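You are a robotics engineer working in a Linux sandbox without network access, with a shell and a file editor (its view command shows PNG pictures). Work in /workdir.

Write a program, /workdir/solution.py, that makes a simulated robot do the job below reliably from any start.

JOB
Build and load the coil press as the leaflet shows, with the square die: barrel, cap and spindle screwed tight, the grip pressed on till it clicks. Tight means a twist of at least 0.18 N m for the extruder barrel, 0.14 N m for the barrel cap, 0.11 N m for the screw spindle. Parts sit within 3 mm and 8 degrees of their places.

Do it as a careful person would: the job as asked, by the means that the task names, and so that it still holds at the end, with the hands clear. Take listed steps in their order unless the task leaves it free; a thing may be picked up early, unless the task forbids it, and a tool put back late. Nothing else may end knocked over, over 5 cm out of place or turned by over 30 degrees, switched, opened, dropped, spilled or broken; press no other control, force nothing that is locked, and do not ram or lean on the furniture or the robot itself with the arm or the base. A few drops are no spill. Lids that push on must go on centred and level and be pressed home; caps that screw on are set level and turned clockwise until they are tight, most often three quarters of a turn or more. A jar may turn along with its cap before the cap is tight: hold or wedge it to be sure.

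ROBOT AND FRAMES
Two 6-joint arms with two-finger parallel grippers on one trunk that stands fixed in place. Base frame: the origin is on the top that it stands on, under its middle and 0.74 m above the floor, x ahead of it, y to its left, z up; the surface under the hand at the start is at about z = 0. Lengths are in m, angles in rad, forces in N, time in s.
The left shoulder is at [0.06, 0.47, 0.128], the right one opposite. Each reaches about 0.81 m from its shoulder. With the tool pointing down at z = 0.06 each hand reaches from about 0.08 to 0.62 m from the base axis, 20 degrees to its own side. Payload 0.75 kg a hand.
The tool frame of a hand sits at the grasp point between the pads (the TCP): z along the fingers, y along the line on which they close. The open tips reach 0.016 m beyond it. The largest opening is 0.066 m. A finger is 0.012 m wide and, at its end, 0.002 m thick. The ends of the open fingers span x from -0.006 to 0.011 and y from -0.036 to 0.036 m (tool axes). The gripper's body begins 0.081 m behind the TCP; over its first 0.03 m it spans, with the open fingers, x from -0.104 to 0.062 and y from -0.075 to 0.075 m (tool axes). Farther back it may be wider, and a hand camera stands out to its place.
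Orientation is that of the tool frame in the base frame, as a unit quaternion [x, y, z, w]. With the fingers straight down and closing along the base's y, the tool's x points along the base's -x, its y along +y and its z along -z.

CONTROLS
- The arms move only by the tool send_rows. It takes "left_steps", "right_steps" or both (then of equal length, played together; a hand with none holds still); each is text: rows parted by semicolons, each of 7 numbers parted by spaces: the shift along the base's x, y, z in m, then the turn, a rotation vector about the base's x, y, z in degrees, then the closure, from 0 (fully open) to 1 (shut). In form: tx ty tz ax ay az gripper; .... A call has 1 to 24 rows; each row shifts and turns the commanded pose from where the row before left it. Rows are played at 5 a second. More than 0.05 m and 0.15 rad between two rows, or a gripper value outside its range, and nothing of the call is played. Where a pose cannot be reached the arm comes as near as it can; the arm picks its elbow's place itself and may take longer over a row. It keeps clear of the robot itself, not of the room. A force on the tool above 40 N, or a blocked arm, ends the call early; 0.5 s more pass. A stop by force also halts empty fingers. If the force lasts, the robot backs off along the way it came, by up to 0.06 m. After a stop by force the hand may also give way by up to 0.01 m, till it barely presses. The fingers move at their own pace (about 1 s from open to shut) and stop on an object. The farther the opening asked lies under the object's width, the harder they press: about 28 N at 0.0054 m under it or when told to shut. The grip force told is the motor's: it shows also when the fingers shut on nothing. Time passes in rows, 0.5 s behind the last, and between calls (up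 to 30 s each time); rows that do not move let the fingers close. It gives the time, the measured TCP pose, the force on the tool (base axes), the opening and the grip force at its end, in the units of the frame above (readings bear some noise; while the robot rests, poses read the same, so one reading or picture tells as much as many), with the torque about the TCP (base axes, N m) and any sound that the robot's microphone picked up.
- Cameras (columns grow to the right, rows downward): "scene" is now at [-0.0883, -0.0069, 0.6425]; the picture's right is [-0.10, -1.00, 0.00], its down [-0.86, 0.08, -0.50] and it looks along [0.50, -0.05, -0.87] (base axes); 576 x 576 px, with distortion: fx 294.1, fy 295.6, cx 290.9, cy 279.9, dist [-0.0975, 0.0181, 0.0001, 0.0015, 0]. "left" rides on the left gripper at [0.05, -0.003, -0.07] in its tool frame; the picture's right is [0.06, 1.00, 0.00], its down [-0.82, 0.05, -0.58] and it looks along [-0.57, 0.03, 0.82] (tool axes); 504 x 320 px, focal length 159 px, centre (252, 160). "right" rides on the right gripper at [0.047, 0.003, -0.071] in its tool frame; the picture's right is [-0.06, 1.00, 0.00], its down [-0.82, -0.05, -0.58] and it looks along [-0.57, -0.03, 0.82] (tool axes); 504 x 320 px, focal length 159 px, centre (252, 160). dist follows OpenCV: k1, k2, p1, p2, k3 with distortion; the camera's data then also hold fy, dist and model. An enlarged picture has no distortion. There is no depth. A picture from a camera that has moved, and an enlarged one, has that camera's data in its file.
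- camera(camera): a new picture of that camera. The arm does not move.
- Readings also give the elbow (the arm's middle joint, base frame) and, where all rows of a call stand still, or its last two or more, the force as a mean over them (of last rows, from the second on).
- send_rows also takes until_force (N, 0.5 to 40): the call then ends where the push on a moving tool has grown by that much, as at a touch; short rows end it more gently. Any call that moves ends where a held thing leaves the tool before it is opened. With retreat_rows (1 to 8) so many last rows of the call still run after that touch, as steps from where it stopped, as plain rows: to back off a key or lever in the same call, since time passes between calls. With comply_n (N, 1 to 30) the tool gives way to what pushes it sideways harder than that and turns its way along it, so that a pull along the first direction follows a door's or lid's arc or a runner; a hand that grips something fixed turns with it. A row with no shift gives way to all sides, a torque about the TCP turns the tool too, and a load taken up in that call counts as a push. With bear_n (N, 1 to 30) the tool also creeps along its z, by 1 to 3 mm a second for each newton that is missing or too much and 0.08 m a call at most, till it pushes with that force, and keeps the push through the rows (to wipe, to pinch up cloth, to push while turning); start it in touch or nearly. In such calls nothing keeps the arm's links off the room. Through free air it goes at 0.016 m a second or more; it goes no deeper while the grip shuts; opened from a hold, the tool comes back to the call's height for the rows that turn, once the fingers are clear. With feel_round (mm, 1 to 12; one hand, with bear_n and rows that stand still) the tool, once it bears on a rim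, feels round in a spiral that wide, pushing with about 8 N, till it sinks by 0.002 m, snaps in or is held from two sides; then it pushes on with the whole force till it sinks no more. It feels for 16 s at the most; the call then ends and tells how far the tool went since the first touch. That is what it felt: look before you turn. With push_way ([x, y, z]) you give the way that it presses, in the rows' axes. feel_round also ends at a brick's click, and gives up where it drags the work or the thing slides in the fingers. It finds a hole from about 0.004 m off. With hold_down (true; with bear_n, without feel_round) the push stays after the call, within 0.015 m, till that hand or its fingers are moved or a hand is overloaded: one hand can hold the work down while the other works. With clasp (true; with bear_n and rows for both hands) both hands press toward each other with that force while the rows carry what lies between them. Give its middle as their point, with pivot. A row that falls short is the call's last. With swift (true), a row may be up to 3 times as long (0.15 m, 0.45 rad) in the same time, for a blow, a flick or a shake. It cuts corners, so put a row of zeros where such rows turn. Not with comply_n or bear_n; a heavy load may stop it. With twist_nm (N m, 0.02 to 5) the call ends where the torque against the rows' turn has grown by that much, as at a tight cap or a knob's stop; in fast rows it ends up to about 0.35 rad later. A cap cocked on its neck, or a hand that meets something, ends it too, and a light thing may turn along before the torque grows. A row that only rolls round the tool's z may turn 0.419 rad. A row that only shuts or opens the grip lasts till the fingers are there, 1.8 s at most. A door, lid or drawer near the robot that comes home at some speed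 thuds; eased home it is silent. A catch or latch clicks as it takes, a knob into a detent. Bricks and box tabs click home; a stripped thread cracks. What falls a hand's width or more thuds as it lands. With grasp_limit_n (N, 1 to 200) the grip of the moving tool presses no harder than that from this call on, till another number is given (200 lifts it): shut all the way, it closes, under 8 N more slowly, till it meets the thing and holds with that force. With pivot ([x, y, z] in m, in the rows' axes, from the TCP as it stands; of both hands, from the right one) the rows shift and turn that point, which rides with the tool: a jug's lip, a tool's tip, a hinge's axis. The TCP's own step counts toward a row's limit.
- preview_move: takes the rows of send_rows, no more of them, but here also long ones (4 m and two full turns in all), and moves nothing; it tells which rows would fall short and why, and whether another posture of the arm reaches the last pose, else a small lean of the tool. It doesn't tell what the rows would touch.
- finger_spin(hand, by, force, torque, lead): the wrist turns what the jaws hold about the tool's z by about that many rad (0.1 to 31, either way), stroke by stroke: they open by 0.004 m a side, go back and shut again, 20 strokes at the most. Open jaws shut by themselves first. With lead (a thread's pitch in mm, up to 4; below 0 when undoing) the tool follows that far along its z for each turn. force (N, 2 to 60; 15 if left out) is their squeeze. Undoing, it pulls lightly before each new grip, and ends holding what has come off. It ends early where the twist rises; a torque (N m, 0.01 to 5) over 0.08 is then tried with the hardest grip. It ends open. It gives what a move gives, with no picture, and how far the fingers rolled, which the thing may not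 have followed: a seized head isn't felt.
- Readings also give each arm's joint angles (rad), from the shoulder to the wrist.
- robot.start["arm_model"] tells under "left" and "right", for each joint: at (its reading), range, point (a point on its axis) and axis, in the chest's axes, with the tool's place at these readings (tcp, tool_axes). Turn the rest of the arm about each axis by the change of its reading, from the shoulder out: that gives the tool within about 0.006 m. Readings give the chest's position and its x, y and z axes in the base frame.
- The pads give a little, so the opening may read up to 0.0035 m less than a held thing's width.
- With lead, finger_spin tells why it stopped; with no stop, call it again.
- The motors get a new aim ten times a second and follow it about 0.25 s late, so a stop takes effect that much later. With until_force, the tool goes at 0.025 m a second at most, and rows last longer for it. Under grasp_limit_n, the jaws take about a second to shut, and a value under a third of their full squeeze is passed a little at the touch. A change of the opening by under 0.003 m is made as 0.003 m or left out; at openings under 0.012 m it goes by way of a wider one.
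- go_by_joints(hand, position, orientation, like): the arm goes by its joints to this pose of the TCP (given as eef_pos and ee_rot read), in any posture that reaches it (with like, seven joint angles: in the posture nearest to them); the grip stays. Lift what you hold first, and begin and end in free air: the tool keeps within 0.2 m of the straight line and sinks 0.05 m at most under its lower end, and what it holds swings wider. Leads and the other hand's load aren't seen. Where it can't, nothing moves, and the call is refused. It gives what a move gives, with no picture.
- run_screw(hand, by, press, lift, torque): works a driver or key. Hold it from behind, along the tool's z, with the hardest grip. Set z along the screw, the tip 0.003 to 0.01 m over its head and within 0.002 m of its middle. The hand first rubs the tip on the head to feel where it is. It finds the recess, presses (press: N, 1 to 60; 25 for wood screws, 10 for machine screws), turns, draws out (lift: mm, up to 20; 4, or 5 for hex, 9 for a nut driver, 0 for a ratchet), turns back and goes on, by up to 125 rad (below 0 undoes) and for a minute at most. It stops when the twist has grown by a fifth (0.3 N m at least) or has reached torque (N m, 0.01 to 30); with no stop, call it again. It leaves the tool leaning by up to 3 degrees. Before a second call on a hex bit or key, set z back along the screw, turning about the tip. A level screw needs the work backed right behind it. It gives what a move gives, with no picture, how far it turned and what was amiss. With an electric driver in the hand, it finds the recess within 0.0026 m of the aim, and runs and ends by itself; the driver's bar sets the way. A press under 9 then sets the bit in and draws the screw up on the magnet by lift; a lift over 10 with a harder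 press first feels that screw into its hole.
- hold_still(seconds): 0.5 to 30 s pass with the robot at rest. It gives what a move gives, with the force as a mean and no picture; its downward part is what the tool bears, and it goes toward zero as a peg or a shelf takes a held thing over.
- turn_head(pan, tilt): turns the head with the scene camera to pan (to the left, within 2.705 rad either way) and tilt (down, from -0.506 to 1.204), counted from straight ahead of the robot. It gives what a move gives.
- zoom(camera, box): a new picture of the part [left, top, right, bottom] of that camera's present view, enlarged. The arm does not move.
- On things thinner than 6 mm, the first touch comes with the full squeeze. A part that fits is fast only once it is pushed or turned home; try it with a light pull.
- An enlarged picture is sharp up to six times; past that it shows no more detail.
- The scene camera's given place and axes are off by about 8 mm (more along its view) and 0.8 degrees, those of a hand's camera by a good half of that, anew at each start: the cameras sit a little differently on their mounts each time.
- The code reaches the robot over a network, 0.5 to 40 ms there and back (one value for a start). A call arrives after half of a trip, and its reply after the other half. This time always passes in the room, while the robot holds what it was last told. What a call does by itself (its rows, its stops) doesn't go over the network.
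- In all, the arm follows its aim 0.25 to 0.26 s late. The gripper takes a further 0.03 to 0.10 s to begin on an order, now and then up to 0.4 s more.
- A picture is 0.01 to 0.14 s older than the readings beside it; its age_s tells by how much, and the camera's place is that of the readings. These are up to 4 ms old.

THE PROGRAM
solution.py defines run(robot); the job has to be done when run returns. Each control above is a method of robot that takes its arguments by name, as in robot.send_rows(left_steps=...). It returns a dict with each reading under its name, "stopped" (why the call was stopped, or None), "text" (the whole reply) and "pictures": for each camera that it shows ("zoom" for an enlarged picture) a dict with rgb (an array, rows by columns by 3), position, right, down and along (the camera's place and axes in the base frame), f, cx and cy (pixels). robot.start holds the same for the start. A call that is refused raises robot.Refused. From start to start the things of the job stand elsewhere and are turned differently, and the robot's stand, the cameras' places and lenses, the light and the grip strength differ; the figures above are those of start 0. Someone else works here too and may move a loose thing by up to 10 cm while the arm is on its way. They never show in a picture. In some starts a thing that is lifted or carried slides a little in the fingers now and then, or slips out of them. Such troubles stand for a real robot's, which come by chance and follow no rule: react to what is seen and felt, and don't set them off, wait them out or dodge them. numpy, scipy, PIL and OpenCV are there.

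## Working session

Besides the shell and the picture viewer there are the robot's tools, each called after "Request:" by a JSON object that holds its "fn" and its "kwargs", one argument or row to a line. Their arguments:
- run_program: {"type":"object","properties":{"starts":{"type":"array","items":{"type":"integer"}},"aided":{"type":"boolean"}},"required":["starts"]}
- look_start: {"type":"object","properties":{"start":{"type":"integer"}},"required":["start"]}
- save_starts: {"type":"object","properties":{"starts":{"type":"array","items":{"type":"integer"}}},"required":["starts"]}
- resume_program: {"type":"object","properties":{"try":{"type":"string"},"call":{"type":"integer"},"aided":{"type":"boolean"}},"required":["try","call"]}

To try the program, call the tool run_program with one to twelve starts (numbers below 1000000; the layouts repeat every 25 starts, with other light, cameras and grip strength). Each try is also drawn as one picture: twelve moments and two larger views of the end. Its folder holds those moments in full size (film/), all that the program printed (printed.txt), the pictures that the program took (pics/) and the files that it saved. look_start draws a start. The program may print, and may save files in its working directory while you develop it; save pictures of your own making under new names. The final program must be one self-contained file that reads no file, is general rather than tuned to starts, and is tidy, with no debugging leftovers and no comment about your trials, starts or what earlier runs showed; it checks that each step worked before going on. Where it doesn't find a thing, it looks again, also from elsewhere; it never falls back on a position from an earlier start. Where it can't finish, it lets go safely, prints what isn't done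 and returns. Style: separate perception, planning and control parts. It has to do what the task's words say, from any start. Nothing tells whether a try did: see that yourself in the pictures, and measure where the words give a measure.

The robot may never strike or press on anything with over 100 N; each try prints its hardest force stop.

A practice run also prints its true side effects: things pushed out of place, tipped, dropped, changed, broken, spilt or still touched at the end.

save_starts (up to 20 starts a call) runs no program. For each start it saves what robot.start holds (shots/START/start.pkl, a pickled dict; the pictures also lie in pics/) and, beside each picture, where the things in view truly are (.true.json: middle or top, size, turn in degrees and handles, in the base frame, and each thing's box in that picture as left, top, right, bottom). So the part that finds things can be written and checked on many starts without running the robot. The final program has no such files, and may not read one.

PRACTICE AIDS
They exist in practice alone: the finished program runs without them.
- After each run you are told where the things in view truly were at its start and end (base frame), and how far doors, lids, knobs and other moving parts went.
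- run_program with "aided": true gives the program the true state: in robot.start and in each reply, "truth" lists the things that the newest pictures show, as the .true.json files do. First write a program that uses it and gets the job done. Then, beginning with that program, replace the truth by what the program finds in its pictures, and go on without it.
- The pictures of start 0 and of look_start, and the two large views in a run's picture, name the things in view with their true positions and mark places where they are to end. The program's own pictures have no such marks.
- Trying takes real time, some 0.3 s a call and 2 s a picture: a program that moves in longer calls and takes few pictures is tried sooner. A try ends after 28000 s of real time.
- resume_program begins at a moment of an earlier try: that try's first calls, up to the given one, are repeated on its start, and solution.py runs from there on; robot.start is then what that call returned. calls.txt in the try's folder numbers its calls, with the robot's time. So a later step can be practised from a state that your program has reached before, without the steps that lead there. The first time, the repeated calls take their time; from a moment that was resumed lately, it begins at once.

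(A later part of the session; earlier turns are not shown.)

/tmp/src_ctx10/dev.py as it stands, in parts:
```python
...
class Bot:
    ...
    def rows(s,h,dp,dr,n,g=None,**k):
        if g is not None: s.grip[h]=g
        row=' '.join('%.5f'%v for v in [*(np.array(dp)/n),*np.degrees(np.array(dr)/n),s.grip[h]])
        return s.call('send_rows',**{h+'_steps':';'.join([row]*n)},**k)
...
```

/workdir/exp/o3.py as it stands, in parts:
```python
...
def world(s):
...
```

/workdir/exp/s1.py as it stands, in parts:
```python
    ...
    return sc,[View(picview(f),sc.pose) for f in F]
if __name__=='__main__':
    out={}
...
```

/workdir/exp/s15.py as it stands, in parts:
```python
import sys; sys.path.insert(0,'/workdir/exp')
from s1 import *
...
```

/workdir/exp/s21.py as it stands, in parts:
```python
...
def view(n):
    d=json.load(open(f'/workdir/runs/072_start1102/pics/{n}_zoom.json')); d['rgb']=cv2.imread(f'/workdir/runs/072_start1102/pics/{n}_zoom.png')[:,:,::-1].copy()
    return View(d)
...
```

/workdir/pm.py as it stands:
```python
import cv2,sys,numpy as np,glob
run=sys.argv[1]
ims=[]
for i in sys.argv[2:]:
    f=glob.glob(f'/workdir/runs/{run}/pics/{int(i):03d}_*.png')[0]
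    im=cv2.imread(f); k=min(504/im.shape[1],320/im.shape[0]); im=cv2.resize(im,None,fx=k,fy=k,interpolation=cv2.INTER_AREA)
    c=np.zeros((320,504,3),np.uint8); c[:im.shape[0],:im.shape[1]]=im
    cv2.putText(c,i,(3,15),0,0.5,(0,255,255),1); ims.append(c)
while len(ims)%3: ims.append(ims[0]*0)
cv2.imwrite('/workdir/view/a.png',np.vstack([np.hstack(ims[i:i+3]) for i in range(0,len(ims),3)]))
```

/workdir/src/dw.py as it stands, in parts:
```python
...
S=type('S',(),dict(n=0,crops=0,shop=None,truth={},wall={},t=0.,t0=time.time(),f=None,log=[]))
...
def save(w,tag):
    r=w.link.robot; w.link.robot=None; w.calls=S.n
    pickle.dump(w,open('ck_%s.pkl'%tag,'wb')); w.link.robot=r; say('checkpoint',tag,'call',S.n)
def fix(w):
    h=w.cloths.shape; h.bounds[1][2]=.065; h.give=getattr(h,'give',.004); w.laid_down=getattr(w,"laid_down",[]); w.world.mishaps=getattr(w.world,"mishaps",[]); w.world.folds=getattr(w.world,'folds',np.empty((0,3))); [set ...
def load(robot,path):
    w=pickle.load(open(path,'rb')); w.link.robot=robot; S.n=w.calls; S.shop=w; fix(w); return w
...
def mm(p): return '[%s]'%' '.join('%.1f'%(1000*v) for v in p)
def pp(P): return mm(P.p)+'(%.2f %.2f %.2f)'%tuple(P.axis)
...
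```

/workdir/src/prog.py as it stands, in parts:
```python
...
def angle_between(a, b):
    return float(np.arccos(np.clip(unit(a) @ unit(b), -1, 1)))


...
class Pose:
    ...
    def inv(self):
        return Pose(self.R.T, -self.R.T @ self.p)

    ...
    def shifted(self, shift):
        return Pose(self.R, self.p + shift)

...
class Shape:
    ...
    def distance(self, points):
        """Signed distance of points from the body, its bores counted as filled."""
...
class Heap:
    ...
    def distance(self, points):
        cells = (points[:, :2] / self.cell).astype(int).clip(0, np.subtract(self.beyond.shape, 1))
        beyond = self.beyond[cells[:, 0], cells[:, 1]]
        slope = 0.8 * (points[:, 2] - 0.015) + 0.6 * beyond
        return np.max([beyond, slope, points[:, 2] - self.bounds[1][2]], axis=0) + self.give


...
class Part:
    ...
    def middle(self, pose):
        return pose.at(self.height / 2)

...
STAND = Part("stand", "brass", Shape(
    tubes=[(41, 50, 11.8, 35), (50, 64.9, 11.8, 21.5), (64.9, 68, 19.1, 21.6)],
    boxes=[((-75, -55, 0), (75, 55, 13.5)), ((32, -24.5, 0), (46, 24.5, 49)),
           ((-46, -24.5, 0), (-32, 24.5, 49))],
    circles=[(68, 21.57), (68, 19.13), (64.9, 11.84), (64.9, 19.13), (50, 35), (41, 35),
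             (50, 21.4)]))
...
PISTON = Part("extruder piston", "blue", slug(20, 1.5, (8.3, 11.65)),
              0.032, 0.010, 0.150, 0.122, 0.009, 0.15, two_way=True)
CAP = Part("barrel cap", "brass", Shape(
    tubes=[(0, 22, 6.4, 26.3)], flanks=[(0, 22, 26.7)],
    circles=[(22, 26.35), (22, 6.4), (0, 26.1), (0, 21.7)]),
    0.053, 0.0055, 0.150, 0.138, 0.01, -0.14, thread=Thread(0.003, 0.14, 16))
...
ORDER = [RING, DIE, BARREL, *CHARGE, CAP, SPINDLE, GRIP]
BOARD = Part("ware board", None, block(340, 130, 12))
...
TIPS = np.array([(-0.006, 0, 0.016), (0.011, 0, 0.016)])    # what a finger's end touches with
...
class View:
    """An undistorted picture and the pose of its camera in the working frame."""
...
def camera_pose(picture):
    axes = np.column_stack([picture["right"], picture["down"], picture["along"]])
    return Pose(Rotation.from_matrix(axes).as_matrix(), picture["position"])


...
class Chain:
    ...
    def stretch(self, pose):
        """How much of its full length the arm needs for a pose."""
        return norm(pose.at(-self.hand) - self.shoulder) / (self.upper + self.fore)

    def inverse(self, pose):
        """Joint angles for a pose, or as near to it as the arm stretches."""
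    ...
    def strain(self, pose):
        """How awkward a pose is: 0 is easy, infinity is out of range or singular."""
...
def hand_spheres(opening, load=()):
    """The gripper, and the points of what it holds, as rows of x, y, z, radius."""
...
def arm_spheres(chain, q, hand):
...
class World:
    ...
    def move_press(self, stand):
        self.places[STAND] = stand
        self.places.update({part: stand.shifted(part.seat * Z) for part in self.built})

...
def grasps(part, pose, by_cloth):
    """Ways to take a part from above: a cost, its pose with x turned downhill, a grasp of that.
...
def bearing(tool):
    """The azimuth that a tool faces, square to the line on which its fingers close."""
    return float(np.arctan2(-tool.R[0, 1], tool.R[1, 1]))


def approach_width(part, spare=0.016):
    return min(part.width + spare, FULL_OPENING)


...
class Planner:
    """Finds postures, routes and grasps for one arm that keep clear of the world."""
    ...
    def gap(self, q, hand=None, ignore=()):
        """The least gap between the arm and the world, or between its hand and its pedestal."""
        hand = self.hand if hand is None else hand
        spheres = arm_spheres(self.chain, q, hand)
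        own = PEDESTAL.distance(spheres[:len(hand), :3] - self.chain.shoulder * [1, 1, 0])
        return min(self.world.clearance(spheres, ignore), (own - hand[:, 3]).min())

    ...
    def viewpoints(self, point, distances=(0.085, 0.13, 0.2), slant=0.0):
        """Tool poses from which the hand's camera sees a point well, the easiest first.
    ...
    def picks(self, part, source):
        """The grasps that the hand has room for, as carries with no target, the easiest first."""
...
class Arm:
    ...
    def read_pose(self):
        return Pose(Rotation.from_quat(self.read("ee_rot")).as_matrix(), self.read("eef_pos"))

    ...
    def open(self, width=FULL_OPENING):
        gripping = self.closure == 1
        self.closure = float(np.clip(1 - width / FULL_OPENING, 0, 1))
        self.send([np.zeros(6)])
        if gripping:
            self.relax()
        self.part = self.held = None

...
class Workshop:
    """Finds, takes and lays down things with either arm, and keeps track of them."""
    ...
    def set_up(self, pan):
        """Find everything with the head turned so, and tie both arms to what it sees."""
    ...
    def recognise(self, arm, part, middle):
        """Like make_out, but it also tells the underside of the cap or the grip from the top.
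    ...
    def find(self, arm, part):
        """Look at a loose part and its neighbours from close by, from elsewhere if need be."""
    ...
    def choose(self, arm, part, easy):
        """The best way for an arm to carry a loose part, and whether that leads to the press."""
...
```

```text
truly, at the end (base frame, m): extruder stand middle [0.549, -0.076, 0.046], turned 95.0 degrees; sealing ring middle [0.548, -0.075, 0.064], turned -175.0 degrees; square die middle [0.549, -0.076, 0.081], turned 93.0 degrees; terracotta clay plug middle [0.549, -0.075, 0.098], turned -80.0 degrees; white clay plug middle [0.549, -0.075, 0.122], turned 44.0 degrees; extruder piston middle [0.549, -0.076, 0.144], turned -106.0 degrees; extruder barrel middle [0.549, -0.076, 0.114], turned 119.0 degrees; barrel cap middle [0.549, -0.076, 0.161], turned 85.0 degrees; screw spindle middle [0.549, -0.076, 0.193], turned -154.0 degrees; black hand grip middle [0.549, -0.076, 0.227], turned 151.0 degrees; blue towel middle [0.322, -0.541, 0.019], its own corners [[0.266, -0.623, 0.001], [0.216, -0.476, 0.002], [0.312, -0.466, 0.029], [0.437, -0.581, 0.001]], 25% lying open; teal t-shirt middle [0.382, 0.415, 0.035], its own corners (two of the hem, then the upper outer ends) [[0.462, 0.409, 0.002], [0.383, 0.389, 0.001], [0.364, 0.513, 0.001], [0.442, 0.341, 0.003]], the middle of its top edge [0.289, 0.467, 0.002], 18% lying open; folded teal t-shirt middle [0.546, 0.668, 0.031], turned 91.0 degrees; folded teal t-shirt middle [0.537, 0.663, 0.01], turned 89.0 degrees
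The sealing ring is in place.
The square die is in place.
The extruder barrel is down and turns no more under a twist of 0.23 N m.
The extruder barrel is in place.
The terracotta clay plug is in place.
The white clay plug is in place.
The extruder piston is in place.
The barrel cap is down and turns no more under a twist of 0.18 N m.
The barrel cap is in place.
The screw spindle is down and turns no more under a twist of 0.14 N m.
The screw spindle is in place.
The black hand grip is in place.
The coil press is built and loaded.

start 1119: the program ran to its end; ended at 1820 s after 787 calls; force stops 0; side effects: none; picture: runs/076_start1119/film.png
truly, at the start (base frame, m): extruder stand middle [0.519, -0.052, 0.046], turned -28.0 degrees; sealing ring middle [0.49, -0.345, 0.023], turned 90.0 degrees; square die middle [0.58, -0.295, 0.023], turned 90.0 degrees; terracotta clay plug middle [0.356, -0.119, 0.016], turned -87.0 degrees; white clay plug middle [0.638, 0.161, 0.024], turned 137.0 degrees; extruder piston middle [0.355, -0.046, 0.016], turned -88.0 degrees; extruder barrel middle [0.403, -0.254, 0.037], turned 98.0 degrees; barrel cap middle [0.418, 0.129, 0.023], turned -62.0 degrees; screw spindle middle [0.661, 0.323, 0.012], turned 7.0 degrees; black hand grip middle [0.517, 0.236, 0.022], turned -170.0 degrees; coil press leaflet middle [0.205, -0.061, 0.133], turned 99.0 degrees; coil press ware board middle [0.51, -0.075, 0.02], turned 90.0 degrees; teal t-shirt middle [0.382, 0.415, 0.035], its own corners (two of the hem, then the upper outer ends) [[0.462, 0.409, 0.002], [0.383, 0.389, 0.001], [0.364, 0.513, 0.001], [0.442, 0.341, 0.003]], the middle of its top edge [0.289, 0.467, 0.002], 18% lying open; strap die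 middle [0.58, -0.225, 0.023], turned 90.0 degrees; round die middle [0.58, -0.365, 0.023], turned 90.0 degrees; blue towel middle [0.322, -0.541, 0.019], its own corners [[0.266, -0.623, 0.001], [0.216, -0.476, 0.002], [0.312, -0.466, 0.029], [0.437, -0.581, 0.001]], 25% lying open
truly, at the end (base frame, m): extruder stand middle [0.519, -0.054, 0.046], turned -30.0 degrees; sealing ring middle [0.519, -0.055, 0.064], turned 70.0 degrees; terracotta clay plug middle [0.519, -0.054, 0.098], turned -5.0 degrees; white clay plug middle [0.518, -0.055, 0.122], turned 139.0 degrees; extruder piston middle [0.519, -0.055, 0.144], turned -14.0 degrees; extruder barrel middle [0.519, -0.054, 0.114], turned 96.0 degrees; barrel cap middle [0.519, -0.054, 0.161], turned 150.0 degrees; screw spindle middle [0.519, -0.054, 0.193], turned -78.0 degrees; black hand grip middle [0.519, -0.054, 0.227], turned -17.0 degrees; blue towel middle [0.322, -0.541, 0.019], its own corners [[0.266, -0.623, 0.001], [0.216, -0.476, 0.002], [0.312, -0.466, 0.029], [0.437, -0.581, 0.001]], 25% lying open; teal t-shirt middle [0.382, 0.415, 0.035], its own corners (two of the hem, then the upper outer ends) [[0.462, 0.409, 0.002], [0.383, 0.389, 0.001], [0.364, 0.513, 0.001], [0.442, 0.341, 0.003]], the middle of its top edge [0.289, 0.467, 0.002], 18% lying open; folded teal t-shirt middle [0.546, 0.668, 0.031], turned 91.0 degrees; folded teal t-shirt middle [0.537, 0.663, 0.01], turned 89.0 degrees; round die middle [0.58, -0.365, 0.023], turned 90.0 degrees
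The sealing ring is in place.
The square die is in place.
The extruder barrel is down and turns no more under a twist of 0.23 N m.
The extruder barrel is in place.
The terracotta clay plug is in place.
The white clay plug is in place.
The extruder piston is in place.
The barrel cap is down and turns no more under a twist of 0.18 N m.
The barrel cap is in place.
Trouble: stopped in row 11 (left hand): the held thing left the tool; the commanded pose is now the measured one.
Trouble: the screw spindle slipped out of the fingers.
The screw spindle is down and turns no more under a twist of 0.14 N m.
The screw spindle is in place.
Trouble: the black hand grip slipped out of the fingers.
The black hand grip is in place.
The coil press is built and loaded.

start 1121: the program ran to its end; ended at 1756 s after 756 calls; force stops 0; side effects: none; picture: runs/076_start1121/film.png
truly, at the start (base frame, m): extruder stand middle [0.53, -0.075, 0.046], turned 90.0 degrees; sealing ring middle [0.49, -0.345, 0.023], turned 90.0 degrees; square die middle [0.58, -0.295, 0.023], turned 90.0 degrees; terracotta clay plug middle [0.474, 0.118, 0.024], turned -108.0 degrees; white clay plug middle [0.411, 0.13, 0.024], turned 74.0 degrees; extruder piston middle [0.368, 0.045, 0.016], turned 107.0 degrees; extruder barrel middle [0.415, -0.223, 0.037], turned 24.0 degrees; barrel cap middle [0.605, 0.103, 0.023], turned -82.0 degrees; screw spindle middle [0.457, 0.301, 0.012], turned 44.0 degrees; black hand grip middle [0.541, 0.185, 0.022], turned -97.0 degrees; coil press leaflet middle [0.211, -0.032, 0.133], turned 93.0 degrees; coil press ware board middle [0.51, -0.075, 0.02], turned 90.0 degrees; teal t-shirt middle [0.382, 0.415, 0.035], its own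 corners (two of the hem, then the upper outer ends) [[0.462, 0.409, 0.002], [0.383, 0.389, 0.001], [0.364, 0.513, 0.001], [0.442, 0.342, 0.003]], the middle of its top edge [0.289, 0.467, 0.002], 18% lying open; strap die middle [0.58, -0.225, 0.023], turned 90.0 degrees; round die middle [0.58, -0.365, 0.023], turned 90.0 degrees
truly, at the end (base frame, m): extruder stand middle [0.528, -0.074, 0.046], turned 94.0 degrees; sealing ring middle [0.529, -0.075, 0.064], turned 73.0 degrees; terracotta clay plug middle [0.529, -0.074, 0.098], turned -177.0 degrees; white clay plug middle [0.529, -0.074, 0.122], turned -20.0 degrees; extruder piston middle [0.528, -0.074, 0.144], turned -120.0 degrees; extruder barrel middle [0.528, -0.074, 0.114], turned 109.0 degrees; barrel cap middle [0.528, -0.074, 0.161], turned 29.0 degrees; screw spindle middle [0.528, -0.074, 0.193], turned 150.0 degrees; black hand grip middle [0.528, -0.074, 0.227], turned -160.0 degrees; blue towel middle [0.322, -0.541, 0.019], its own corners [[0.266, -0.623, 0.001], [0.216, -0.476, 0.002], [0.312, -0.466, 0.029], [0.437, -0.581, 0.001]], 25% lying open; teal t-shirt middle [0.382, 0.415, 0.035], its own corners (two of the hem, then the upper outer ends) [[0.462, 0.409, 0.002], [0.383, 0.389, 0.001], [0.364, 0.513, 0.001], [0.442, 0.342, 0.003]], the middle of its top edge [0.289, 0.467, 0.002], 18% lying open; folded teal t-shirt middle [0.546, 0.668, 0.031], turned 91.0 degrees; folded teal t-shirt middle [0.537, 0.663, 0.01], turned 89.0 degrees; round die middle [0.58, -0.365, 0.023], turned 90.0 degrees
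The sealing ring is in place.
The square die is in place.
The extruder barrel is down and turns no more under a twist of 0.23 N m.
The extruder barrel is in place.
The terracotta clay plug is in place.
The white clay plug is in place.
Trouble: the extruder piston does not lie as it was seen.
The extruder piston is in place.
The barrel cap is down and turns no more under a twist of 0.18 N m.
The barrel cap is in place.
The screw spindle is down and turns no more under a twist of 0.14 N m.
The screw spindle is in place.
The black hand grip is in place.
The coil press is built and loaded.
```

```bash
cd /workdir; for s in 1109 1117; do tail -48 runs/076_start$s/calls.txt | awk '{printf "%s:%s:%s ", $1,$2,substr($4,1,1)}'; echo; ls runs/076_start$s/pics/*.png | tail -12 | sed 's/.*\///; s/_zoom.png//' | tr '\n' ' '; echo; done; for d in runs/0[5-7]*/; do n=${d##*start}; n=${n%/}; m=$((n%25)); if [ -f $d/ck_5.pkl ] && ( [ $m = 9 ] || [ $m = 17 ] ); then echo $d $m; fi; done; sed -n '195,232p' src/p1_models.py
```

```text
485:1045.6:z 486:1046.3:z 487:1053.3:s 488:1054.7:s 489:1054.7:z 490:1055.5:z 491:1063.2:s 492:1064.5:s 493:1064.6:z 494:1065.5:z 495:1073.2:s 496:1074.6:s 497:1074.6:z 498:1075.6:z 499:1082.2:s 500:1083.5:s 501:1083.5:z 502:1084.4:z 503:1091.6:s 504:1092.9:s 505:1093.0:z 506:1093.7:z 507:1101.1:s 508:1102.5:s 509:1102.5:z 510:1103.4:z 511:1110.3:s 512:1111.7:s 513:1111.8:z 514:1112.6:z 515:1119.1:s 516:1120.5:s 517:1120.5:z 518:1121.2:z 519:1127.1:s 520:1128.5:s 521:1128.6:z 522:1129.7:z 523:1138.3:s 524:1139.7:s 525:1139.8:z 526:1140.7:z 527:1148.9:s 528:1150.3:s 529:1150.3:z 530:1151.3:z 531:1161.6:s 532:1162.8:s 
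557 558 561 562 566 567 570 571 574 575 578 579 
451:1184.4:s 452:1189.8:s 453:1192.2:s 454:1192.2:z 455:1197.1:s 456:1202.6:s 457:1205.0:s 458:1210.4:s 459:1213.7:s 460:1213.7:z 461:1218.2:s 462:1223.8:s 463:1226.9:s 464:1232.5:s 465:1234.8:s 466:1234.9:z 467:1239.5:s 468:1245.0:s 469:1247.4:s 470:1252.8:s 471:1256.1:s 472:1256.1:z 473:1260.3:s 474:1265.9:s 475:1269.0:s 476:1274.5:s 477:1276.8:s 478:1276.9:z 479:1281.4:s 480:1286.9:s 481:1289.3:s 482:1294.7:s 483:1297.9:s 484:1297.9:z 485:1302.2:s 486:1307.8:s 487:1311.1:s 488:1316.5:s 489:1318.9:s 490:1318.9:z 491:1323.1:s 492:1328.7:s 493:1331.0:s 494:1336.5:s 495:1339.6:s 496:1339.7:z 497:1347.9:s 498:1351.0:s 
477 483 490 496 502 509 515 521 528 534 540 546 
runs/053_start167/ 17
runs/053_start184/ 9
runs/054_start167/ 17
runs/055_start242/ 17
runs/060_start342/ 17
runs/063_start309/ 9
           ((-46, -24.5, 0), (-32, 24.5, 49))],
    circles=[(68, 21.57), (68, 19.13), (64.9, 11.84), (64.9, 19.13), (50, 35), (41, 35),
             (50, 21.4)]))
RING = Part("sealing ring", "red", Shape(
    tubes=[(0, 4.9, 22.3, 28)], circles=[(4.9, 28), (4.9, 22.3), (0, 28), (0, 22.3)]),
    0.0057, 0.0015, 0.068, 0.050, tip=-0.32, squeeze=20, two_way=True)
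SQUARE_HOLE = Shape(tubes=[(0, 9, 0, 18.5)], lines=rectangle(6.42, 6.42, 9))
DIE = Part("square die", "brass", Shape(
    tubes=[(0, 9, 0, 18.5)], circles=[(9, 18.5), (0, 18.5)], lines=rectangle(6.42, 6.42, 9)),
    0.037, 0.004, 0.068, 0.065, 0.005, 0.15, two_way=True)
BARREL = Part("extruder barrel", "steel", Shape(
    tubes=[(0, 23, 21.8, 26.8), (19, 95, 16.7, 21)], flanks=[(0, 23, 27.3), (23, 85, 21)],
    circles=[(0, 26.6), (0, 21.8), (23, 26.9), (94.9, 21), (94.9, 16.7)], shiny=True),
    0.042, 0.040, 0.068, 0.0545, 0.01, -0.14, thread=Thread(0.003, 0.18, 18))
RED_PLUG = Part("terracotta clay plug", "clay", slug(24, 2),
                0.032, 0.012, 0.150, 0.074, 0.011, 0.15, two_way=True)
WHITE_PLUG = Part("white clay plug", "white", slug(24, 2),
                  0.032, 0.012, 0.150, 0.098, 0.011, 0.15, two_way=True)
PISTON = Part("extruder piston", "blue", slug(20, 1.5, (8.3, 11.65)),
              0.032, 0.010, 0.150, 0.122, 0.009, 0.15, two_way=True)
CAP = Part("barrel cap", "brass", Shape(
    tubes=[(0, 22, 6.4, 26.3)], flanks=[(0, 22, 26.7)],
    circles=[(22, 26.35), (22, 6.4), (0, 26.1), (0, 21.7)]),
    0.053, 0.0055, 0.150, 0.138, 0.01, -0.14, thread=Thread(0.003, 0.14, 16))
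SPINDLE = Part("screw spindle", "steel", Shape(
    tubes=[(0, 4, 0, 2.4), (3.2, 50, 0, 5.2), (50.4, 63.8, 0, 13.3), (50.2, 78, 0, 4.9)],
    circles=[(0, 2.5), (50.8, 13.1), (63.5, 13.1), (77.9, 4.2)],
    flanks=[(4, 48, 5.5), (51, 63, 14.1), (64, 76.5, 5)],
    ribs=[(z + 3.97 * i, radius) for i in range(11) for z, radius in ((3.2, 5.1), (5.1, 5.87))],
    shiny=True),
    0.028, 0.0505, 0.160, 0.142, 0.01, thread=Thread(0.004, 0.11, 26))
GRIP = Part("black hand grip", "black", Shape(
    tubes=[(2, 18, 0, 27.6), (0, 20, 0, 25.9)], circles=[(20.2, 25.75), (0, 26.2)],
    flanks=[(3, 17, 28.5)]), 0.056, 0.0045, 0.220, 0.2035, 0.016, -0.1)
UNDERSIDES = {CAP: Shape(tubes=[(0, 22, 0, 26.3)], circles=[(0, 21.7)]),
              GRIP: Shape(tubes=[(0, 20, 0, 26.2)], circles=[(0, 4.8)])}    # what tells them apart
CHARGE = [RED_PLUG, WHITE_PLUG, PISTON]     # these slide down the barrel
ORDER = [RING, DIE, BARREL, *CHARGE, CAP, SPINDLE, GRIP]
```

```bash
cd /workdir && python pm.py 076_start1109 574 575 578 && cp view/a.png view/b.png && python pm.py 076_start1117 534 540 546 && python -c "
import cv2,numpy as np
cv2.imwrite('view/a.png',np.vstack([cv2.imread('view/b.png'),cv2.imread('view/a.png')]))"
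cat > exp/s22.py <<'EOF'
import sys; sys.path.insert(0,'/workdir/src')
import os; os.chdir('/tmp')
from dw import *
for d,ck,part in (('063_start309',6,CAP),('060_start342',5,PISTON)):
    w=pickle.load(open(f'/workdir/runs/{d}/ck_{ck}.pkl','rb')); fix(w)
    P=w.world.places[part]; print(d,pp(P),'board',pp(w.world.places[BOARD]),[mm(a.shift) for a in w.arms])
    for dx,dz in ((0,0),(.003,0),(.006,0),(-.003,0),(0,.002),(0,-.001)):
        w.world.places[part]=P.shifted([dx,0,dz]); out=[]
        for arm in w.arms:
            S.quiet=True
            pl=Planner(w.world,arm); pk=list(pl.picks(part,w.world.places[part]))
            out.append((arm.hand,len(pl.viewpoints(part.middle(P))),len(pk),round(pk[0].cost,1) if pk else None))
        print(dx,dz,out)
EOF
OMP_NUM_THREADS=1 timeout 280 python exp/s22.py
```

```text
063_start309 [677.8 177.9 -0.1](-0.01 0.01 1.00) board [519.6 -64.8 0.0](-0.00 0.00 1.00) ['[1.2 -0.4 2.0]', '[17.7 6.2 -0.9]']
0 0 [('left', 80, 114, np.float64(1.0)), ('right', 0, 0, None)]
0.003 0 [('left', 80, 122, np.float64(1.0)), ('right', 0, 0, None)]
0.006 0 [('left', 80, 115, np.float64(1.1)), ('right', 0, 0, None)]
-0.003 0 [('left', 80, 105, np.float64(0.9)), ('right', 0, 0, None)]
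0 0.002 [('left', 80, 129, np.float64(1.0)), ('right', 0, 0, None)]
0 -0.001 [('left', 80, 114, np.float64(1.0)), ('right', 0, 0, None)]
060_start342 [673.8 43.0 0.4](-0.01 -0.01 1.00) board [517.8 -71.8 0.0](-0.00 -0.00 1.00) ['[-2.8 2.1 -0.1]', '[6.3 2.4 0.1]']
0 0 [('left', 34, 10, np.float64(2.3)), ('right', 1, 0, None)]
0.003 0 [('left', 34, 4, np.float64(2.5)), ('right', 1, 0, None)]
0.006 0 [('left', 34, 8, np.float64(2.7)), ('right', 1, 0, None)]
-0.003 0 [('left', 34, 12, np.float64(2.2)), ('right', 1, 0, None)]
0 0.002 [('left', 34, 16, np.float64(2.3)), ('right', 1, 0, None)]
0 -0.001 [('left', 34, 10, np.float64(2.4)), ('right', 1, 0, None)]
```

View /workdir/view/a.png

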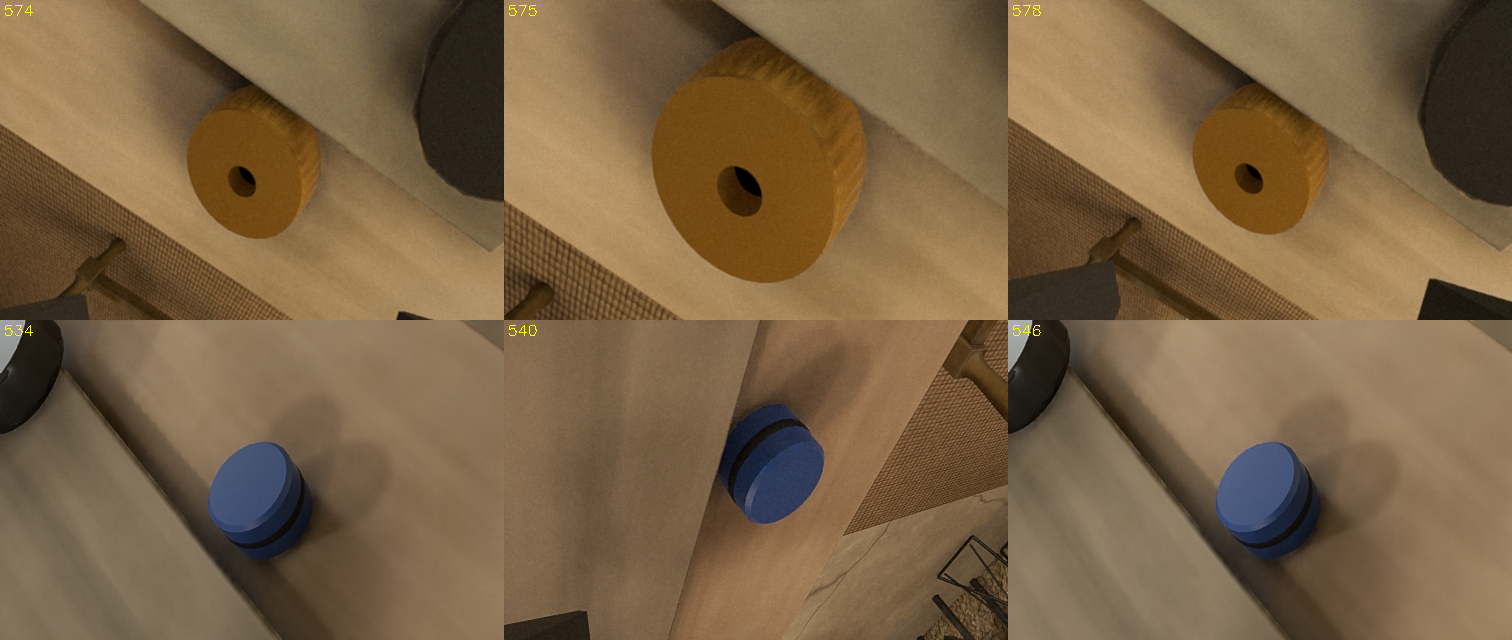

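```bash
cd /workdir && sed -n '120,160p' src/dw.py | grep -n "def full" -A14; cat > solution.py <<'EOF'
import sys; sys.path.insert(0,'/workdir/src')
from dw import *
def run(robot):
    w=Workshop(robot); S.shop=w
    w.set_up(0)
    part=max((CAP,PISTON),key=lambda p:w.world.places[p].p[0])
    w.find(w.arms[0],part); save(w,'found')
EOF
```

```text
10:def full(robot): guarded(lambda: prog.run(robot))
11-def resume(robot,path,upto=9):
12-    def go():
13-        w=load(robot,path); keep_all=list(ORDER); job=Job(w)
14-        try:
15-            for part in ORDER[len(w.world.built):upto]:
16-                job.install(part); w.world.built.append(part); w.world.move_press(job.stand); pr('The',part.name,'is in place.')
17-        except Trouble as e: pr('Stopped',e)
18-        save(w,'end')
19-        if upto==9: retreat(w)
20-    guarded(go)
21-
22-def on_folds(s,r,t,arm,part):
23-    F=s.world.folds
24-    if len(F):
```

Request:
{"fn": "run_program", "kwargs": {
  "starts": [1109,1117],
  "aided": true
}}

```text
start 1109: the program ran to its end; ended at 216 s after 70 calls; force stops 0; side effects: none; picture: runs/077_start1109/film.png
truly, at the start (base frame, m): extruder stand middle [0.53, -0.075, 0.046], turned 90.0 degrees; sealing ring middle [0.49, -0.345, 0.023], turned 90.0 degrees; square die middle [0.58, -0.295, 0.023], turned 90.0 degrees; terracotta clay plug middle [0.366, 0.078, 0.018], turned -86.0 degrees; white clay plug middle [0.353, -0.031, 0.016], turned -88.0 degrees; extruder piston middle [0.529, 0.118, 0.022], turned 167.0 degrees; extruder barrel middle [0.406, -0.397, 0.036], turned -83.0 degrees; barrel cap middle [0.669, 0.166, 0.011], turned 14.0 degrees; screw spindle middle [0.481, 0.269, 0.017], turned 105.0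 degrees; black hand grip middle [0.591, 0.23, 0.022], turned 100.0 degrees; folded teal t-shirt middle [0.546, 0.668, 0.031], turned 91.0 degrees; folded teal t-shirt middle [0.537, 0.663, 0.01], turned 89.0 degrees; coil press leaflet middle [0.223, -0.061, 0.133], turned 89.0 degrees; strap die middle [0.58, -0.225, 0.023], turned 90.0 degrees; teal t-shirt middle [0.382, 0.415, 0.035], its own corners (two of the hem, then the upper outer ends) [[0.462, 0.409, 0.002], [0.383, 0.389, 0.001], [0.364, 0.513, 0.001], [0.442, 0.341, 0.003]], the middle of its top edge [0.289, 0.467, 0.002], 18% lying open; round die middle [0.58, -0.365, 0.023], turned 90.0 degrees
truly, at the end (base frame, m): extruder stand middle [0.53, -0.075, 0.046], turned 90.0 degrees; sealing ring middle [0.49, -0.345, 0.023], turned 90.0 degrees; square die middle [0.58, -0.295, 0.023], turned 90.0 degrees; terracotta clay plug middle [0.366, 0.078, 0.018], turned -86.0 degrees; white clay plug middle [0.353, -0.031, 0.016], turned -88.0 degrees; extruder piston middle [0.529, 0.118, 0.022], turned 167.0 degrees; extruder barrel middle [0.406, -0.397, 0.036], turned -83.0 degrees; barrel cap middle [0.669, 0.166, 0.011], turned 14.0 degrees; screw spindle middle [0.481, 0.269, 0.017], turned 105.0 degrees; black hand grip middle [0.591, 0.23, 0.022], turned 100.0 degrees; blue towel middle [0.322, -0.541, 0.019], its own corners [[0.266, -0.623, 0.001], [0.216, -0.476, 0.002], [0.312, -0.466, 0.029], [0.437, -0.581, 0.001]], 25% lying open; coil press ware board middle [0.51, -0.075, 0.02], turned 90.0 degrees; teal t-shirt middle [0.382, 0.415, 0.035], its own corners (two of the hem, then the upper outer ends) [[0.462, 0.409, 0.002], [0.383, 0.389, 0.001], [0.364, 0.513, 0.001], [0.442, 0.341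, 0.003]], the middle of its top edge [0.289, 0.467, 0.002], 18% lying open; round die middle [0.58, -0.365, 0.023], turned 90.0 degrees; strap die middle [0.58, -0.225, 0.023], turned 90.0 degrees

start 1117: the program ran to its end; ended at 220 s after 70 calls; force stops 0; side effects: none; picture: runs/077_start1117/film.png
truly, at the start (base frame, m): extruder stand middle [0.458, -0.138, 0.046], turned 168.0 degrees; sealing ring middle [0.49, -0.345, 0.023], turned 90.0 degrees; square die middle [0.58, -0.295, 0.023], turned 90.0 degrees; terracotta clay plug middle [0.413, 0.012, 0.024], turned 33.0 degrees; white clay plug middle [0.405, 0.127, 0.024], turned -30.0 degrees; extruder piston middle [0.664, 0.041, 0.01], turned 132.0 degrees; extruder barrel middle [0.388, -0.332, 0.032], turned 78.0 degrees; barrel cap middle [0.474, 0.154, 0.023], turned 17.0 degrees; screw spindle middle [0.475, 0.235, 0.024], turned -27.0 degrees; black hand grip middle [0.622, 0.198, 0.022], turned -170.0 degrees; coil press leaflet middle [0.245, -0.033, 0.133], turned 89.0 degrees; coil press ware board middle [0.51, -0.075, 0.02], turned 90.0 degrees; strap die middle [0.58, -0.225, 0.023], turned 90.0 degrees; round die middle [0.58, -0.365, 0.023], turned 90.0 degrees; blue towel middle [0.322, -0.541, 0.019], its own corners [[0.266, -0.623, 0.001], [0.216, -0.476, 0.002], [0.312, -0.466, 0.029], [0.437, -0.581, 0.001]], 25% lying open; teal t-shirt middle [0.382, 0.415, 0.035], its own corners (two of the hem, then the upper outer ends) [[0.462, 0.409, 0.002], [0.383, 0.389, 0.001], [0.364, 0.513, 0.001], [0.442, 0.341, 0.003]], the middle of its top edge [0.289, 0.467, 0.002], 18% lying open
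truly, at the end (base frame, m): extruder stand middle [0.458, -0.138, 0.046], turned 168.0 degrees; sealing ring middle [0.49, -0.345, 0.023], turned 90.0 degrees; square die middle [0.58, -0.295, 0.023], turned 90.0 degrees; terracotta clay plug middle [0.413, 0.012, 0.024], turned 33.0 degrees; white clay plug middle [0.405, 0.127, 0.024], turned -30.0 degrees; extruder piston middle [0.664, 0.041, 0.01], turned 132.0 degrees; extruder barrel middle [0.388, -0.332, 0.032], turned 78.0 degrees; barrel cap middle [0.474, 0.154, 0.023], turned 17.0 degrees; screw spindle middle [0.475, 0.235, 0.024], turned -27.0 degrees; black hand grip middle [0.622, 0.198, 0.022], turned -170.0 degrees; coil press ware board middle [0.51, -0.075, 0.02], turned 90.0 degrees; blue towel middle [0.322, -0.541, 0.019], its own corners [[0.266, -0.623, 0.001], [0.216, -0.476, 0.002], [0.312, -0.466, 0.029], [0.437, -0.581, 0.001]], 25% lying open; coil press leaflet middle [0.245, -0.033, 0.133], turned 89.0 degrees; strap die middle [0.58, -0.225, 0.023], turned 90.0 degrees; teal t-shirt middle [0.382, 0.415, 0.035], its own corners (two of the hem, then the upper outer ends) [[0.462, 0.409, 0.002], [0.383, 0.389, 0.001], [0.364, 0.513, 0.001], [0.442, 0.341, 0.003]], the middle of its top edge [0.289, 0.467, 0.002], 18% lying open; round die middle [0.58, -0.365, 0.023], turned 90.0 degrees
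```

```bash
cd /workdir && cp runs/sol_072.py solution.py; for s in 1109 1117; do d=$(ls -d runs/077_start$s); grep "place \|calibrated" $d/trace.txt | cut -c1-120; tail -4 $d/trace.txt | cut -c1-170; done
```

```text
#17 t12   place ware board [522.4 -73.7 0.0](-0.00 0.00 1.00) yaw 90
#17 t12   place leaflet [230.2 -60.5 0.2](0.00 0.00 1.00) yaw 89
#17 t12   place stand [538.7 -74.0 12.0](0.00 0.00 1.00) yaw 90
#17 t12   place extruder piston [539.0 119.6 12.7](-0.01 -0.00 1.00) yaw -0
#17 t12   place wooden block [444.4 206.9 11.5](-0.02 -0.00 1.00) yaw 1
#17 t12   place strap die [590.7 -224.6 19.2](-0.00 -0.00 1.00) yaw -0
#17 t12   place sealing ring [500.8 -345.4 19.8](-0.01 0.00 1.00) yaw 0
#17 t12   place square die [590.5 -294.5 19.5](-0.01 -0.01 1.00) yaw 1
#17 t12   place barrel cap [683.0 169.2 0.3](-0.02 -0.01 1.00) yaw -0
#17 t12   place black hand grip [601.7 232.3 13.5](-0.09 -0.04 0.99) yaw -0
#17 t12   place terracotta clay plug [384.0 83.8 1.7](-0.49 -0.17 0.85) yaw -6
#17 t12   place extruder barrel [409.4 -349.4 42.1](0.13 -0.98 -0.14) yaw 8
#17 t12   place screw spindle [504.7 235.0 27.9](-0.54 0.84 -0.08) yaw 37
#17 t12   place round die [590.2 -364.5 19.9](-0.01 -0.00 1.00) yaw -0
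#17 t12   place white clay plug [349.1 -31.4 15.7](1.00 0.06 0.03) yaw -81
#39 t124 calibrated left [-0.03  0.42  0.12 -1.9  -0.45 -1.71] [3.0 -3.5 1.4]
#63 t198 calibrated right [-1.96 -0.05 -0.09  3.65  2.36 -0.14] [11.1 3.9 0.8]
#63 t198 checkpoint setup call 63
#69 t215  c14 l barrel cap [675.9 168.3 -0.7](0.01 0.01 1.00) e0.78 c1.00 s0.81 d [-6.8 -0.8 -1.0] 0.7s mid-stand [137.3 242.3 -1.7] TRUE mid-stand [139.0 241.0 -1.0] y14
#70 t215  c15 l barrel cap [683.4 169.4 25.2](-0.26 -0.03 -0.96) e0.38 c1.00 s0.27 d [4.5 0.7 4.3] 0.1s mid-stand [141.8 243.0 2.6] TRUE mid-stand [139.0 241.0 -1.0] y14 
#70 t215 checkpoint found call 70
#18 t20   place ware board [527.3 -74.4 0.0](-0.00 -0.00 1.00) yaw 91
#18 t20   place leaflet [259.2 -34.6 0.3](-0.00 -0.00 1.00) yaw 90
#18 t20   place stand [475.1 -137.2 12.0](0.00 0.00 1.00) yaw 169
#18 t20   place barrel cap [486.0 155.1 13.2](0.00 -0.00 1.00) yaw 0
#18 t20   place strap die [598.4 -223.3 18.8](0.02 -0.00 1.00) yaw 0
#18 t20   place sealing ring [511.1 -345.4 19.5](-0.00 0.01 1.00) yaw 0
#18 t20   place square die [599.0 -293.3 19.2](0.01 -0.00 1.00) yaw 0
#18 t20   place wooden block [448.4 206.3 11.1](-0.02 -0.01 1.00) yaw 1
#18 t20   place extruder piston [680.4 44.3 -0.4](0.00 0.00 1.00) yaw 0
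#18 t20   place white clay plug [418.3 127.3 12.2](-0.01 0.01 1.00) yaw 0
#18 t20   place terracotta clay plug [427.1 12.1 12.9](0.00 0.01 1.00) yaw -0
#18 t20   place black hand grip [603.6 192.4 38.4](0.95 0.26 0.18) yaw -41
#18 t20   place extruder barrel [358.9 -322.5 34.7](0.98 -0.19 -0.01) yaw 82
#18 t20   place screw spindle [481.5 196.4 20.2](0.08 0.98 0.16) yaw -4
#18 t20   place round die [599.7 -363.6 19.8](-0.00 0.01 1.00) yaw 0
#41 t138 calibrated left [ 0.98  0.56 -0.76 -4.28 -3.23  2.04] [0.7 -2.4 -0.8]
#64 t204 calibrated right [-1.95  0.2  -0.68  2.73  1.45 -0.06] [13.5 3.9 -1.9]
#64 t204 calibrated right [-1.95  0.2  -0.68  2.73  1.45 -0.06] [13.5 3.9 -1.9]
#64 t204 checkpoint setup call 64
#70 t220  c14 l ruder piston [679.6 43.0 0.6](0.01 0.01 1.00) e0.79 c1.00 s0.74 d [-0.8 -1.2 1.0] 0.5s mid-stand [204.6 180.3 -1.4] TRUE mid-stand [206.0 179.0 -2.0] y132
#70 t220 checkpoint found call 70
```

```bash
cd /workdir && cat > exp/s23.py <<'EOF'
import sys; sys.path.insert(0,'/workdir/src')
import os; os.chdir('/tmp')
from dw import *
import collections
S.quiet=True
def world(s,part):
    w=pickle.load(open(f'/workdir/runs/077_start{s}/ck_found.pkl','rb')); fix(w)
    w.world.built=ORDER[:ORDER.index(part)]; w.world.move_press(w.world.places[STAND]); return w
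if __name__=='__main__':
  for s,part in ((1109,CAP),(1117,PISTON)):
    w=world(s,part); arm=w.arms[0]; P=w.world.places[part]; pl=Planner(w.world,arm)
    pk=list(pl.picks(part,P)); print(s,pp(P),'picks',len(pk),[round(p.cost,1) for p in pk[:5]])
    t=time.time(); c,d=w.choose(arm,part,2.1); print('choose',c.cost,d,'%.1fs'%(time.time()-t))
    why=collections.Counter(); rows=[]
    for cost,end,way in grasps(part,P,False):
        tool=end@way
        if pl.chain.strain(tool)==np.inf: why['strain']+=1; continue
        if any(pl.chain.strain(tool.shifted(u*Z))==np.inf for u in (.02,.04)): why['strain up']+=1; continue
        best=None
        for op in (approach_width(part),approach_width(part,.006)):
            hand=np.vstack([hand_spheres(op),hand_spheres(part.width)[:20]])
            g=[]
            for up in (0,.02,.04):
                sp=arm_spheres(pl.chain,pl.chain.inverse(tool.shifted(up*Z)),hand)
                g+=[(float((t.shape.distance(Q.inv(sp[:,:3]))-sp[:,3]).min()),t.name,up) for t,Q in w.world.places.items() if t is not part]+[(float((sp[:,2]-sp[:,3]).min()),'table',up)]
            best=max(best or (-1,),min(g))
        top=pl.gap(pl.chain.inverse(tool.shifted(.06*Z)))
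        why[best[1] if best[0]<=.002 else 'ok' if top>.004 else 'top']+=1
        rows.append((round(best[0]*1000,1),best[1],best[2],round(pl.chain.stretch(tool),3),round(np.degrees(angle_between(tool.axis,-Z))),round(np.degrees(bearing(tool))),round(1000*tool(TIPS)[:,2].min(),1),round(top*1000)))
    print(why)
    for r in sorted(rows)[::-1][:8]: print('  ',r)
EOF
OMP_NUM_THREADS=1 timeout 280 python exp/s23.py
```

```text
1109 [676.0 168.3 -0.7](-0.00 -0.00 1.00) picks 124 [np.float64(0.9), np.float64(1.0), np.float64(1.0), np.float64(1.3), np.float64(1.3)]
choose 2.796462023792798 False 4.4s
Counter({'strain': 1342, 'ware board': 88, 'black hand grip': 76, 'table': 55, 'ok': 48, 'strain up': 11})
   (12.6, 'table', 0, 0.973, 32, 0, np.float64(12.6), 52)
   (12.6, 'table', 0, 0.96, 32, -10, np.float64(12.6), 52)
   (12.6, 'table', 0, 0.95, 35, 180, np.float64(12.6), 52)
   (12.6, 'table', 0, 0.936, 40, 0, np.float64(12.6), 52)
   (12.6, 'table', 0, 0.935, 35, 170, np.float64(12.6), 52)
   (12.6, 'table', 0, 0.92, 40, -10, np.float64(12.6), 52)
   (10.9, 'black hand grip', 0, 0.96, 40, 10, np.float64(12.6), 52)
   (10.9, 'black hand grip', 0, 0.911, 46, 0, np.float64(12.6), 52)
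1117 [679.7 43.1 0.6](-0.00 -0.00 1.00) picks 4 [np.float64(2.7), np.float64(3.0), np.float64(4.2), np.float64(4.5)]
choose 3.784169519067935 False 3.2s
Counter({'strain': 1438, 'ware board': 34, 'table': 18, 'black hand grip': 12, 'strain up': 8, 'ok': 2})
   (7.7, 'ware board', 0, 0.979, 52, -20, np.float64(14.5), 39)
   (3.8, 'ware board', 0, 0.979, 52, -20, np.float64(10.6), 36)
   (1.3, 'ware board', 0, 0.965, 56, -20, np.float64(14.5), 33)
   (1.3, 'ware board', 0, 0.954, 56, -30, np.float64(14.5), 26)
   (1.3, 'black hand grip', 0, 0.969, 52, -30, np.float64(10.6), 29)
   (0.6, 'black hand grip', 0, 0.969, 52, -30, np.float64(14.5), 32)
   (0.6, 'black hand grip', 0, 0.967, 56, -50, np.float64(14.5), 36)
   (-0.9, 'black hand grip', 0, 0.97, 52, -40, np.float64(14.5), 36)
```

```bash
cd /workdir && cat > exp/s24.py <<'EOF'
import sys; sys.path.insert(0,'/workdir/exp')
from s23 import *
import prog
def pic(run,n,kind='zoom'):
    f=f'/workdir/runs/{run}/pics/{n:03d}_{kind}'; d=json.load(open(f+'.json')); d['rgb']=cv2.imread(f+'.png')[:,:,::-1].copy(); return d
def replay(s,part,ns,hand=0):
    w=world(s,part); arm=w.arms[hand]; run=f'076_start{s}'
    st=pickle.load(open(f'/workdir/runs/077_start{s}/log.pkl','rb'))[1]
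    # given mount from the dev run: last left zoom and readings
    last=sorted(glob.glob(f'/workdir/runs/077_start{s}/pics/*_zoom.json'))[-1]
    given=w.arms[0].read_pose.inv@camera_pose(json.load(open(last)))
    T=camera_pose(pic(run,ns[0]))@given.inv
    w.link.now=dict(w.link.now,left_eef_pos=T.p,left_ee_rot=Rotation.from_matrix(T.R).as_quat(),left_opening=.066)
    it=iter(ns)
    prog.take_view=lambda link,cam,whole,points,margin: View(pic(run,next(it)),whole.pose)
    S.f=sys.stdout
    pose=w.recognise(arm,part,part.middle(w.world.places[part])); print('->',pp(pose))
    w.world.places[part]=pose; S.f=open('/dev/null','w')
    pk=list(Planner(w.world,arm).picks(part,pose)); c,d=w.choose(arm,part,2.1); print('picks',len(pk),'choose',c.cost,d)
    return w
if __name__=='__main__':
    replay(1109,CAP,[574,575,575]); replay(1117,PISTON,[546,546,546]); replay(1117,PISTON,[534,534,534])
EOF
OMP_NUM_THREADS=1 timeout 280 python exp/s24.py 2>&1 | cut -c1-170; awk '{printf "%s:%s:%s ", $1,$2,substr($4,1,1)}' runs/076_start1109/calls.txt | grep -o "\([0-9]*:[0-9.]*:z \)\{6,\}" | cut -c1-60;  sed -n '452,486p' runs/076_start1109/calls.txt | awk '{printf "%s:%s:%s ", $1,$2,substr($4,1,1)}'
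```

```text
Traceback (most recent call last):
  File "/workdir/exp/s24.py", line 22, in <module>
    replay(1109,CAP,[574,575,575]); replay(1117,PISTON,[546,546,546]); replay(1117,PISTON,[534,534,534])
    ~~~~~~^^^^^^^^^^^^^^^^^^^^^^^^
  File "/workdir/exp/s24.py", line 8, in replay
    st=pickle.load(open(f'/workdir/runs/077_start{s}/log.pkl','rb'))[1]
                   ~~~~^^^^^^^^^^^^^^^^^^^^^^^^^^^^^^^^^^^^^^^^^^^^
FileNotFoundError: [Errno 2] No such file or directory: '/workdir/runs/077_start1109/log.pkl'
6:12.2:z 7:12.2:z 8:12.3:z 9:12.3:z 10:12.4:z 11:12.4:z 12:2
452:974.2:s 453:974.3:z 454:977.8:s 455:977.8:z 456:979.9:s 457:980.8:s 458:982.7:s 459:984.9:s 460:987.6:s 461:987.6:z 462:989.5:s 463:991.0:s 464:992.0:s 465:997.8:s 466:999.3:s 467:999.3:z 468:1002.6:s 469:1008.2:s 470:1012.7:s 471:1018.1:s 472:1019.2:s 473:1019.3:z 474:1020.0:z 475:1026.5:s 476:1027.9:s 477:1027.9:z 478:1028.7:z 479:1035.2:s 480:1036.5:s 481:1036.6:z 482:1037.4:z 483:1044.2:s 484:1045.5:s 485:1045.6:z 486:1046.3:z 
```

```bash
cd /workdir && sed -i '/log.pkl/d' exp/s24.py && OMP_NUM_THREADS=1 timeout 280 python exp/s24.py 2>&1 | cut -c1-170
```

```text
#0 t0  c0 l barrel cap [675.7 166.7 0.1](0.00 0.01 1.00) e0.75 c0.99 s0.68 d [-0.3 -1.5 0.8] 0.7s
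#0 t0  c1 l barrel cap [677.2 170.6 27.7](-0.14 -0.12 -0.98) e0.44 c1.00 s0.30 d [-0.1 2.5 5.8] 0.1s
-> [675.7 166.8 0.1](-0.00 -0.00 1.00)
picks 128 choose 2.727403893966892 False
#0 t0  c2 l ruder piston [674.8 82.1 17.6](0.00 0.00 1.00) e0.00 c0.00 s0.00 d [-4.9 39.0 17.0] 0.2s
#0 t0  c3 l ruder piston [655.5 85.8 31.4](0.00 0.00 1.00) e0.00 c0.00 s0.00 d [-4.8 38.6 16.9] 0.3s
#0 t0  c4 l ruder piston [694.2 77.7 3.6](0.00 0.00 1.00) e0.00 c0.00 s0.00 d [-4.8 38.7 16.9] 0.2s
Traceback (most recent call last):
  File "/workdir/exp/s24.py", line 21, in <module>
    replay(1109,CAP,[574,575,575]); replay(1117,PISTON,[546,546,546]); replay(1117,PISTON,[534,534,534])
                                    ~~~~~~^^^^^^^^^^^^^^^^^^^^^^^^^^^
  File "/workdir/exp/s24.py", line 16, in replay
    pose=w.recognise(arm,part,part.middle(w.world.places[part])); print('->',pp(pose))
                                                                             ~~^^^^^^
  File "/workdir/src/dw.py", line 53, in pp
    def pp(P): return mm(P.p)+'(%.2f %.2f %.2f)'%tuple(P.axis)
                         ^^^
AttributeError: 'NoneType' object has no attribute 'p'
```

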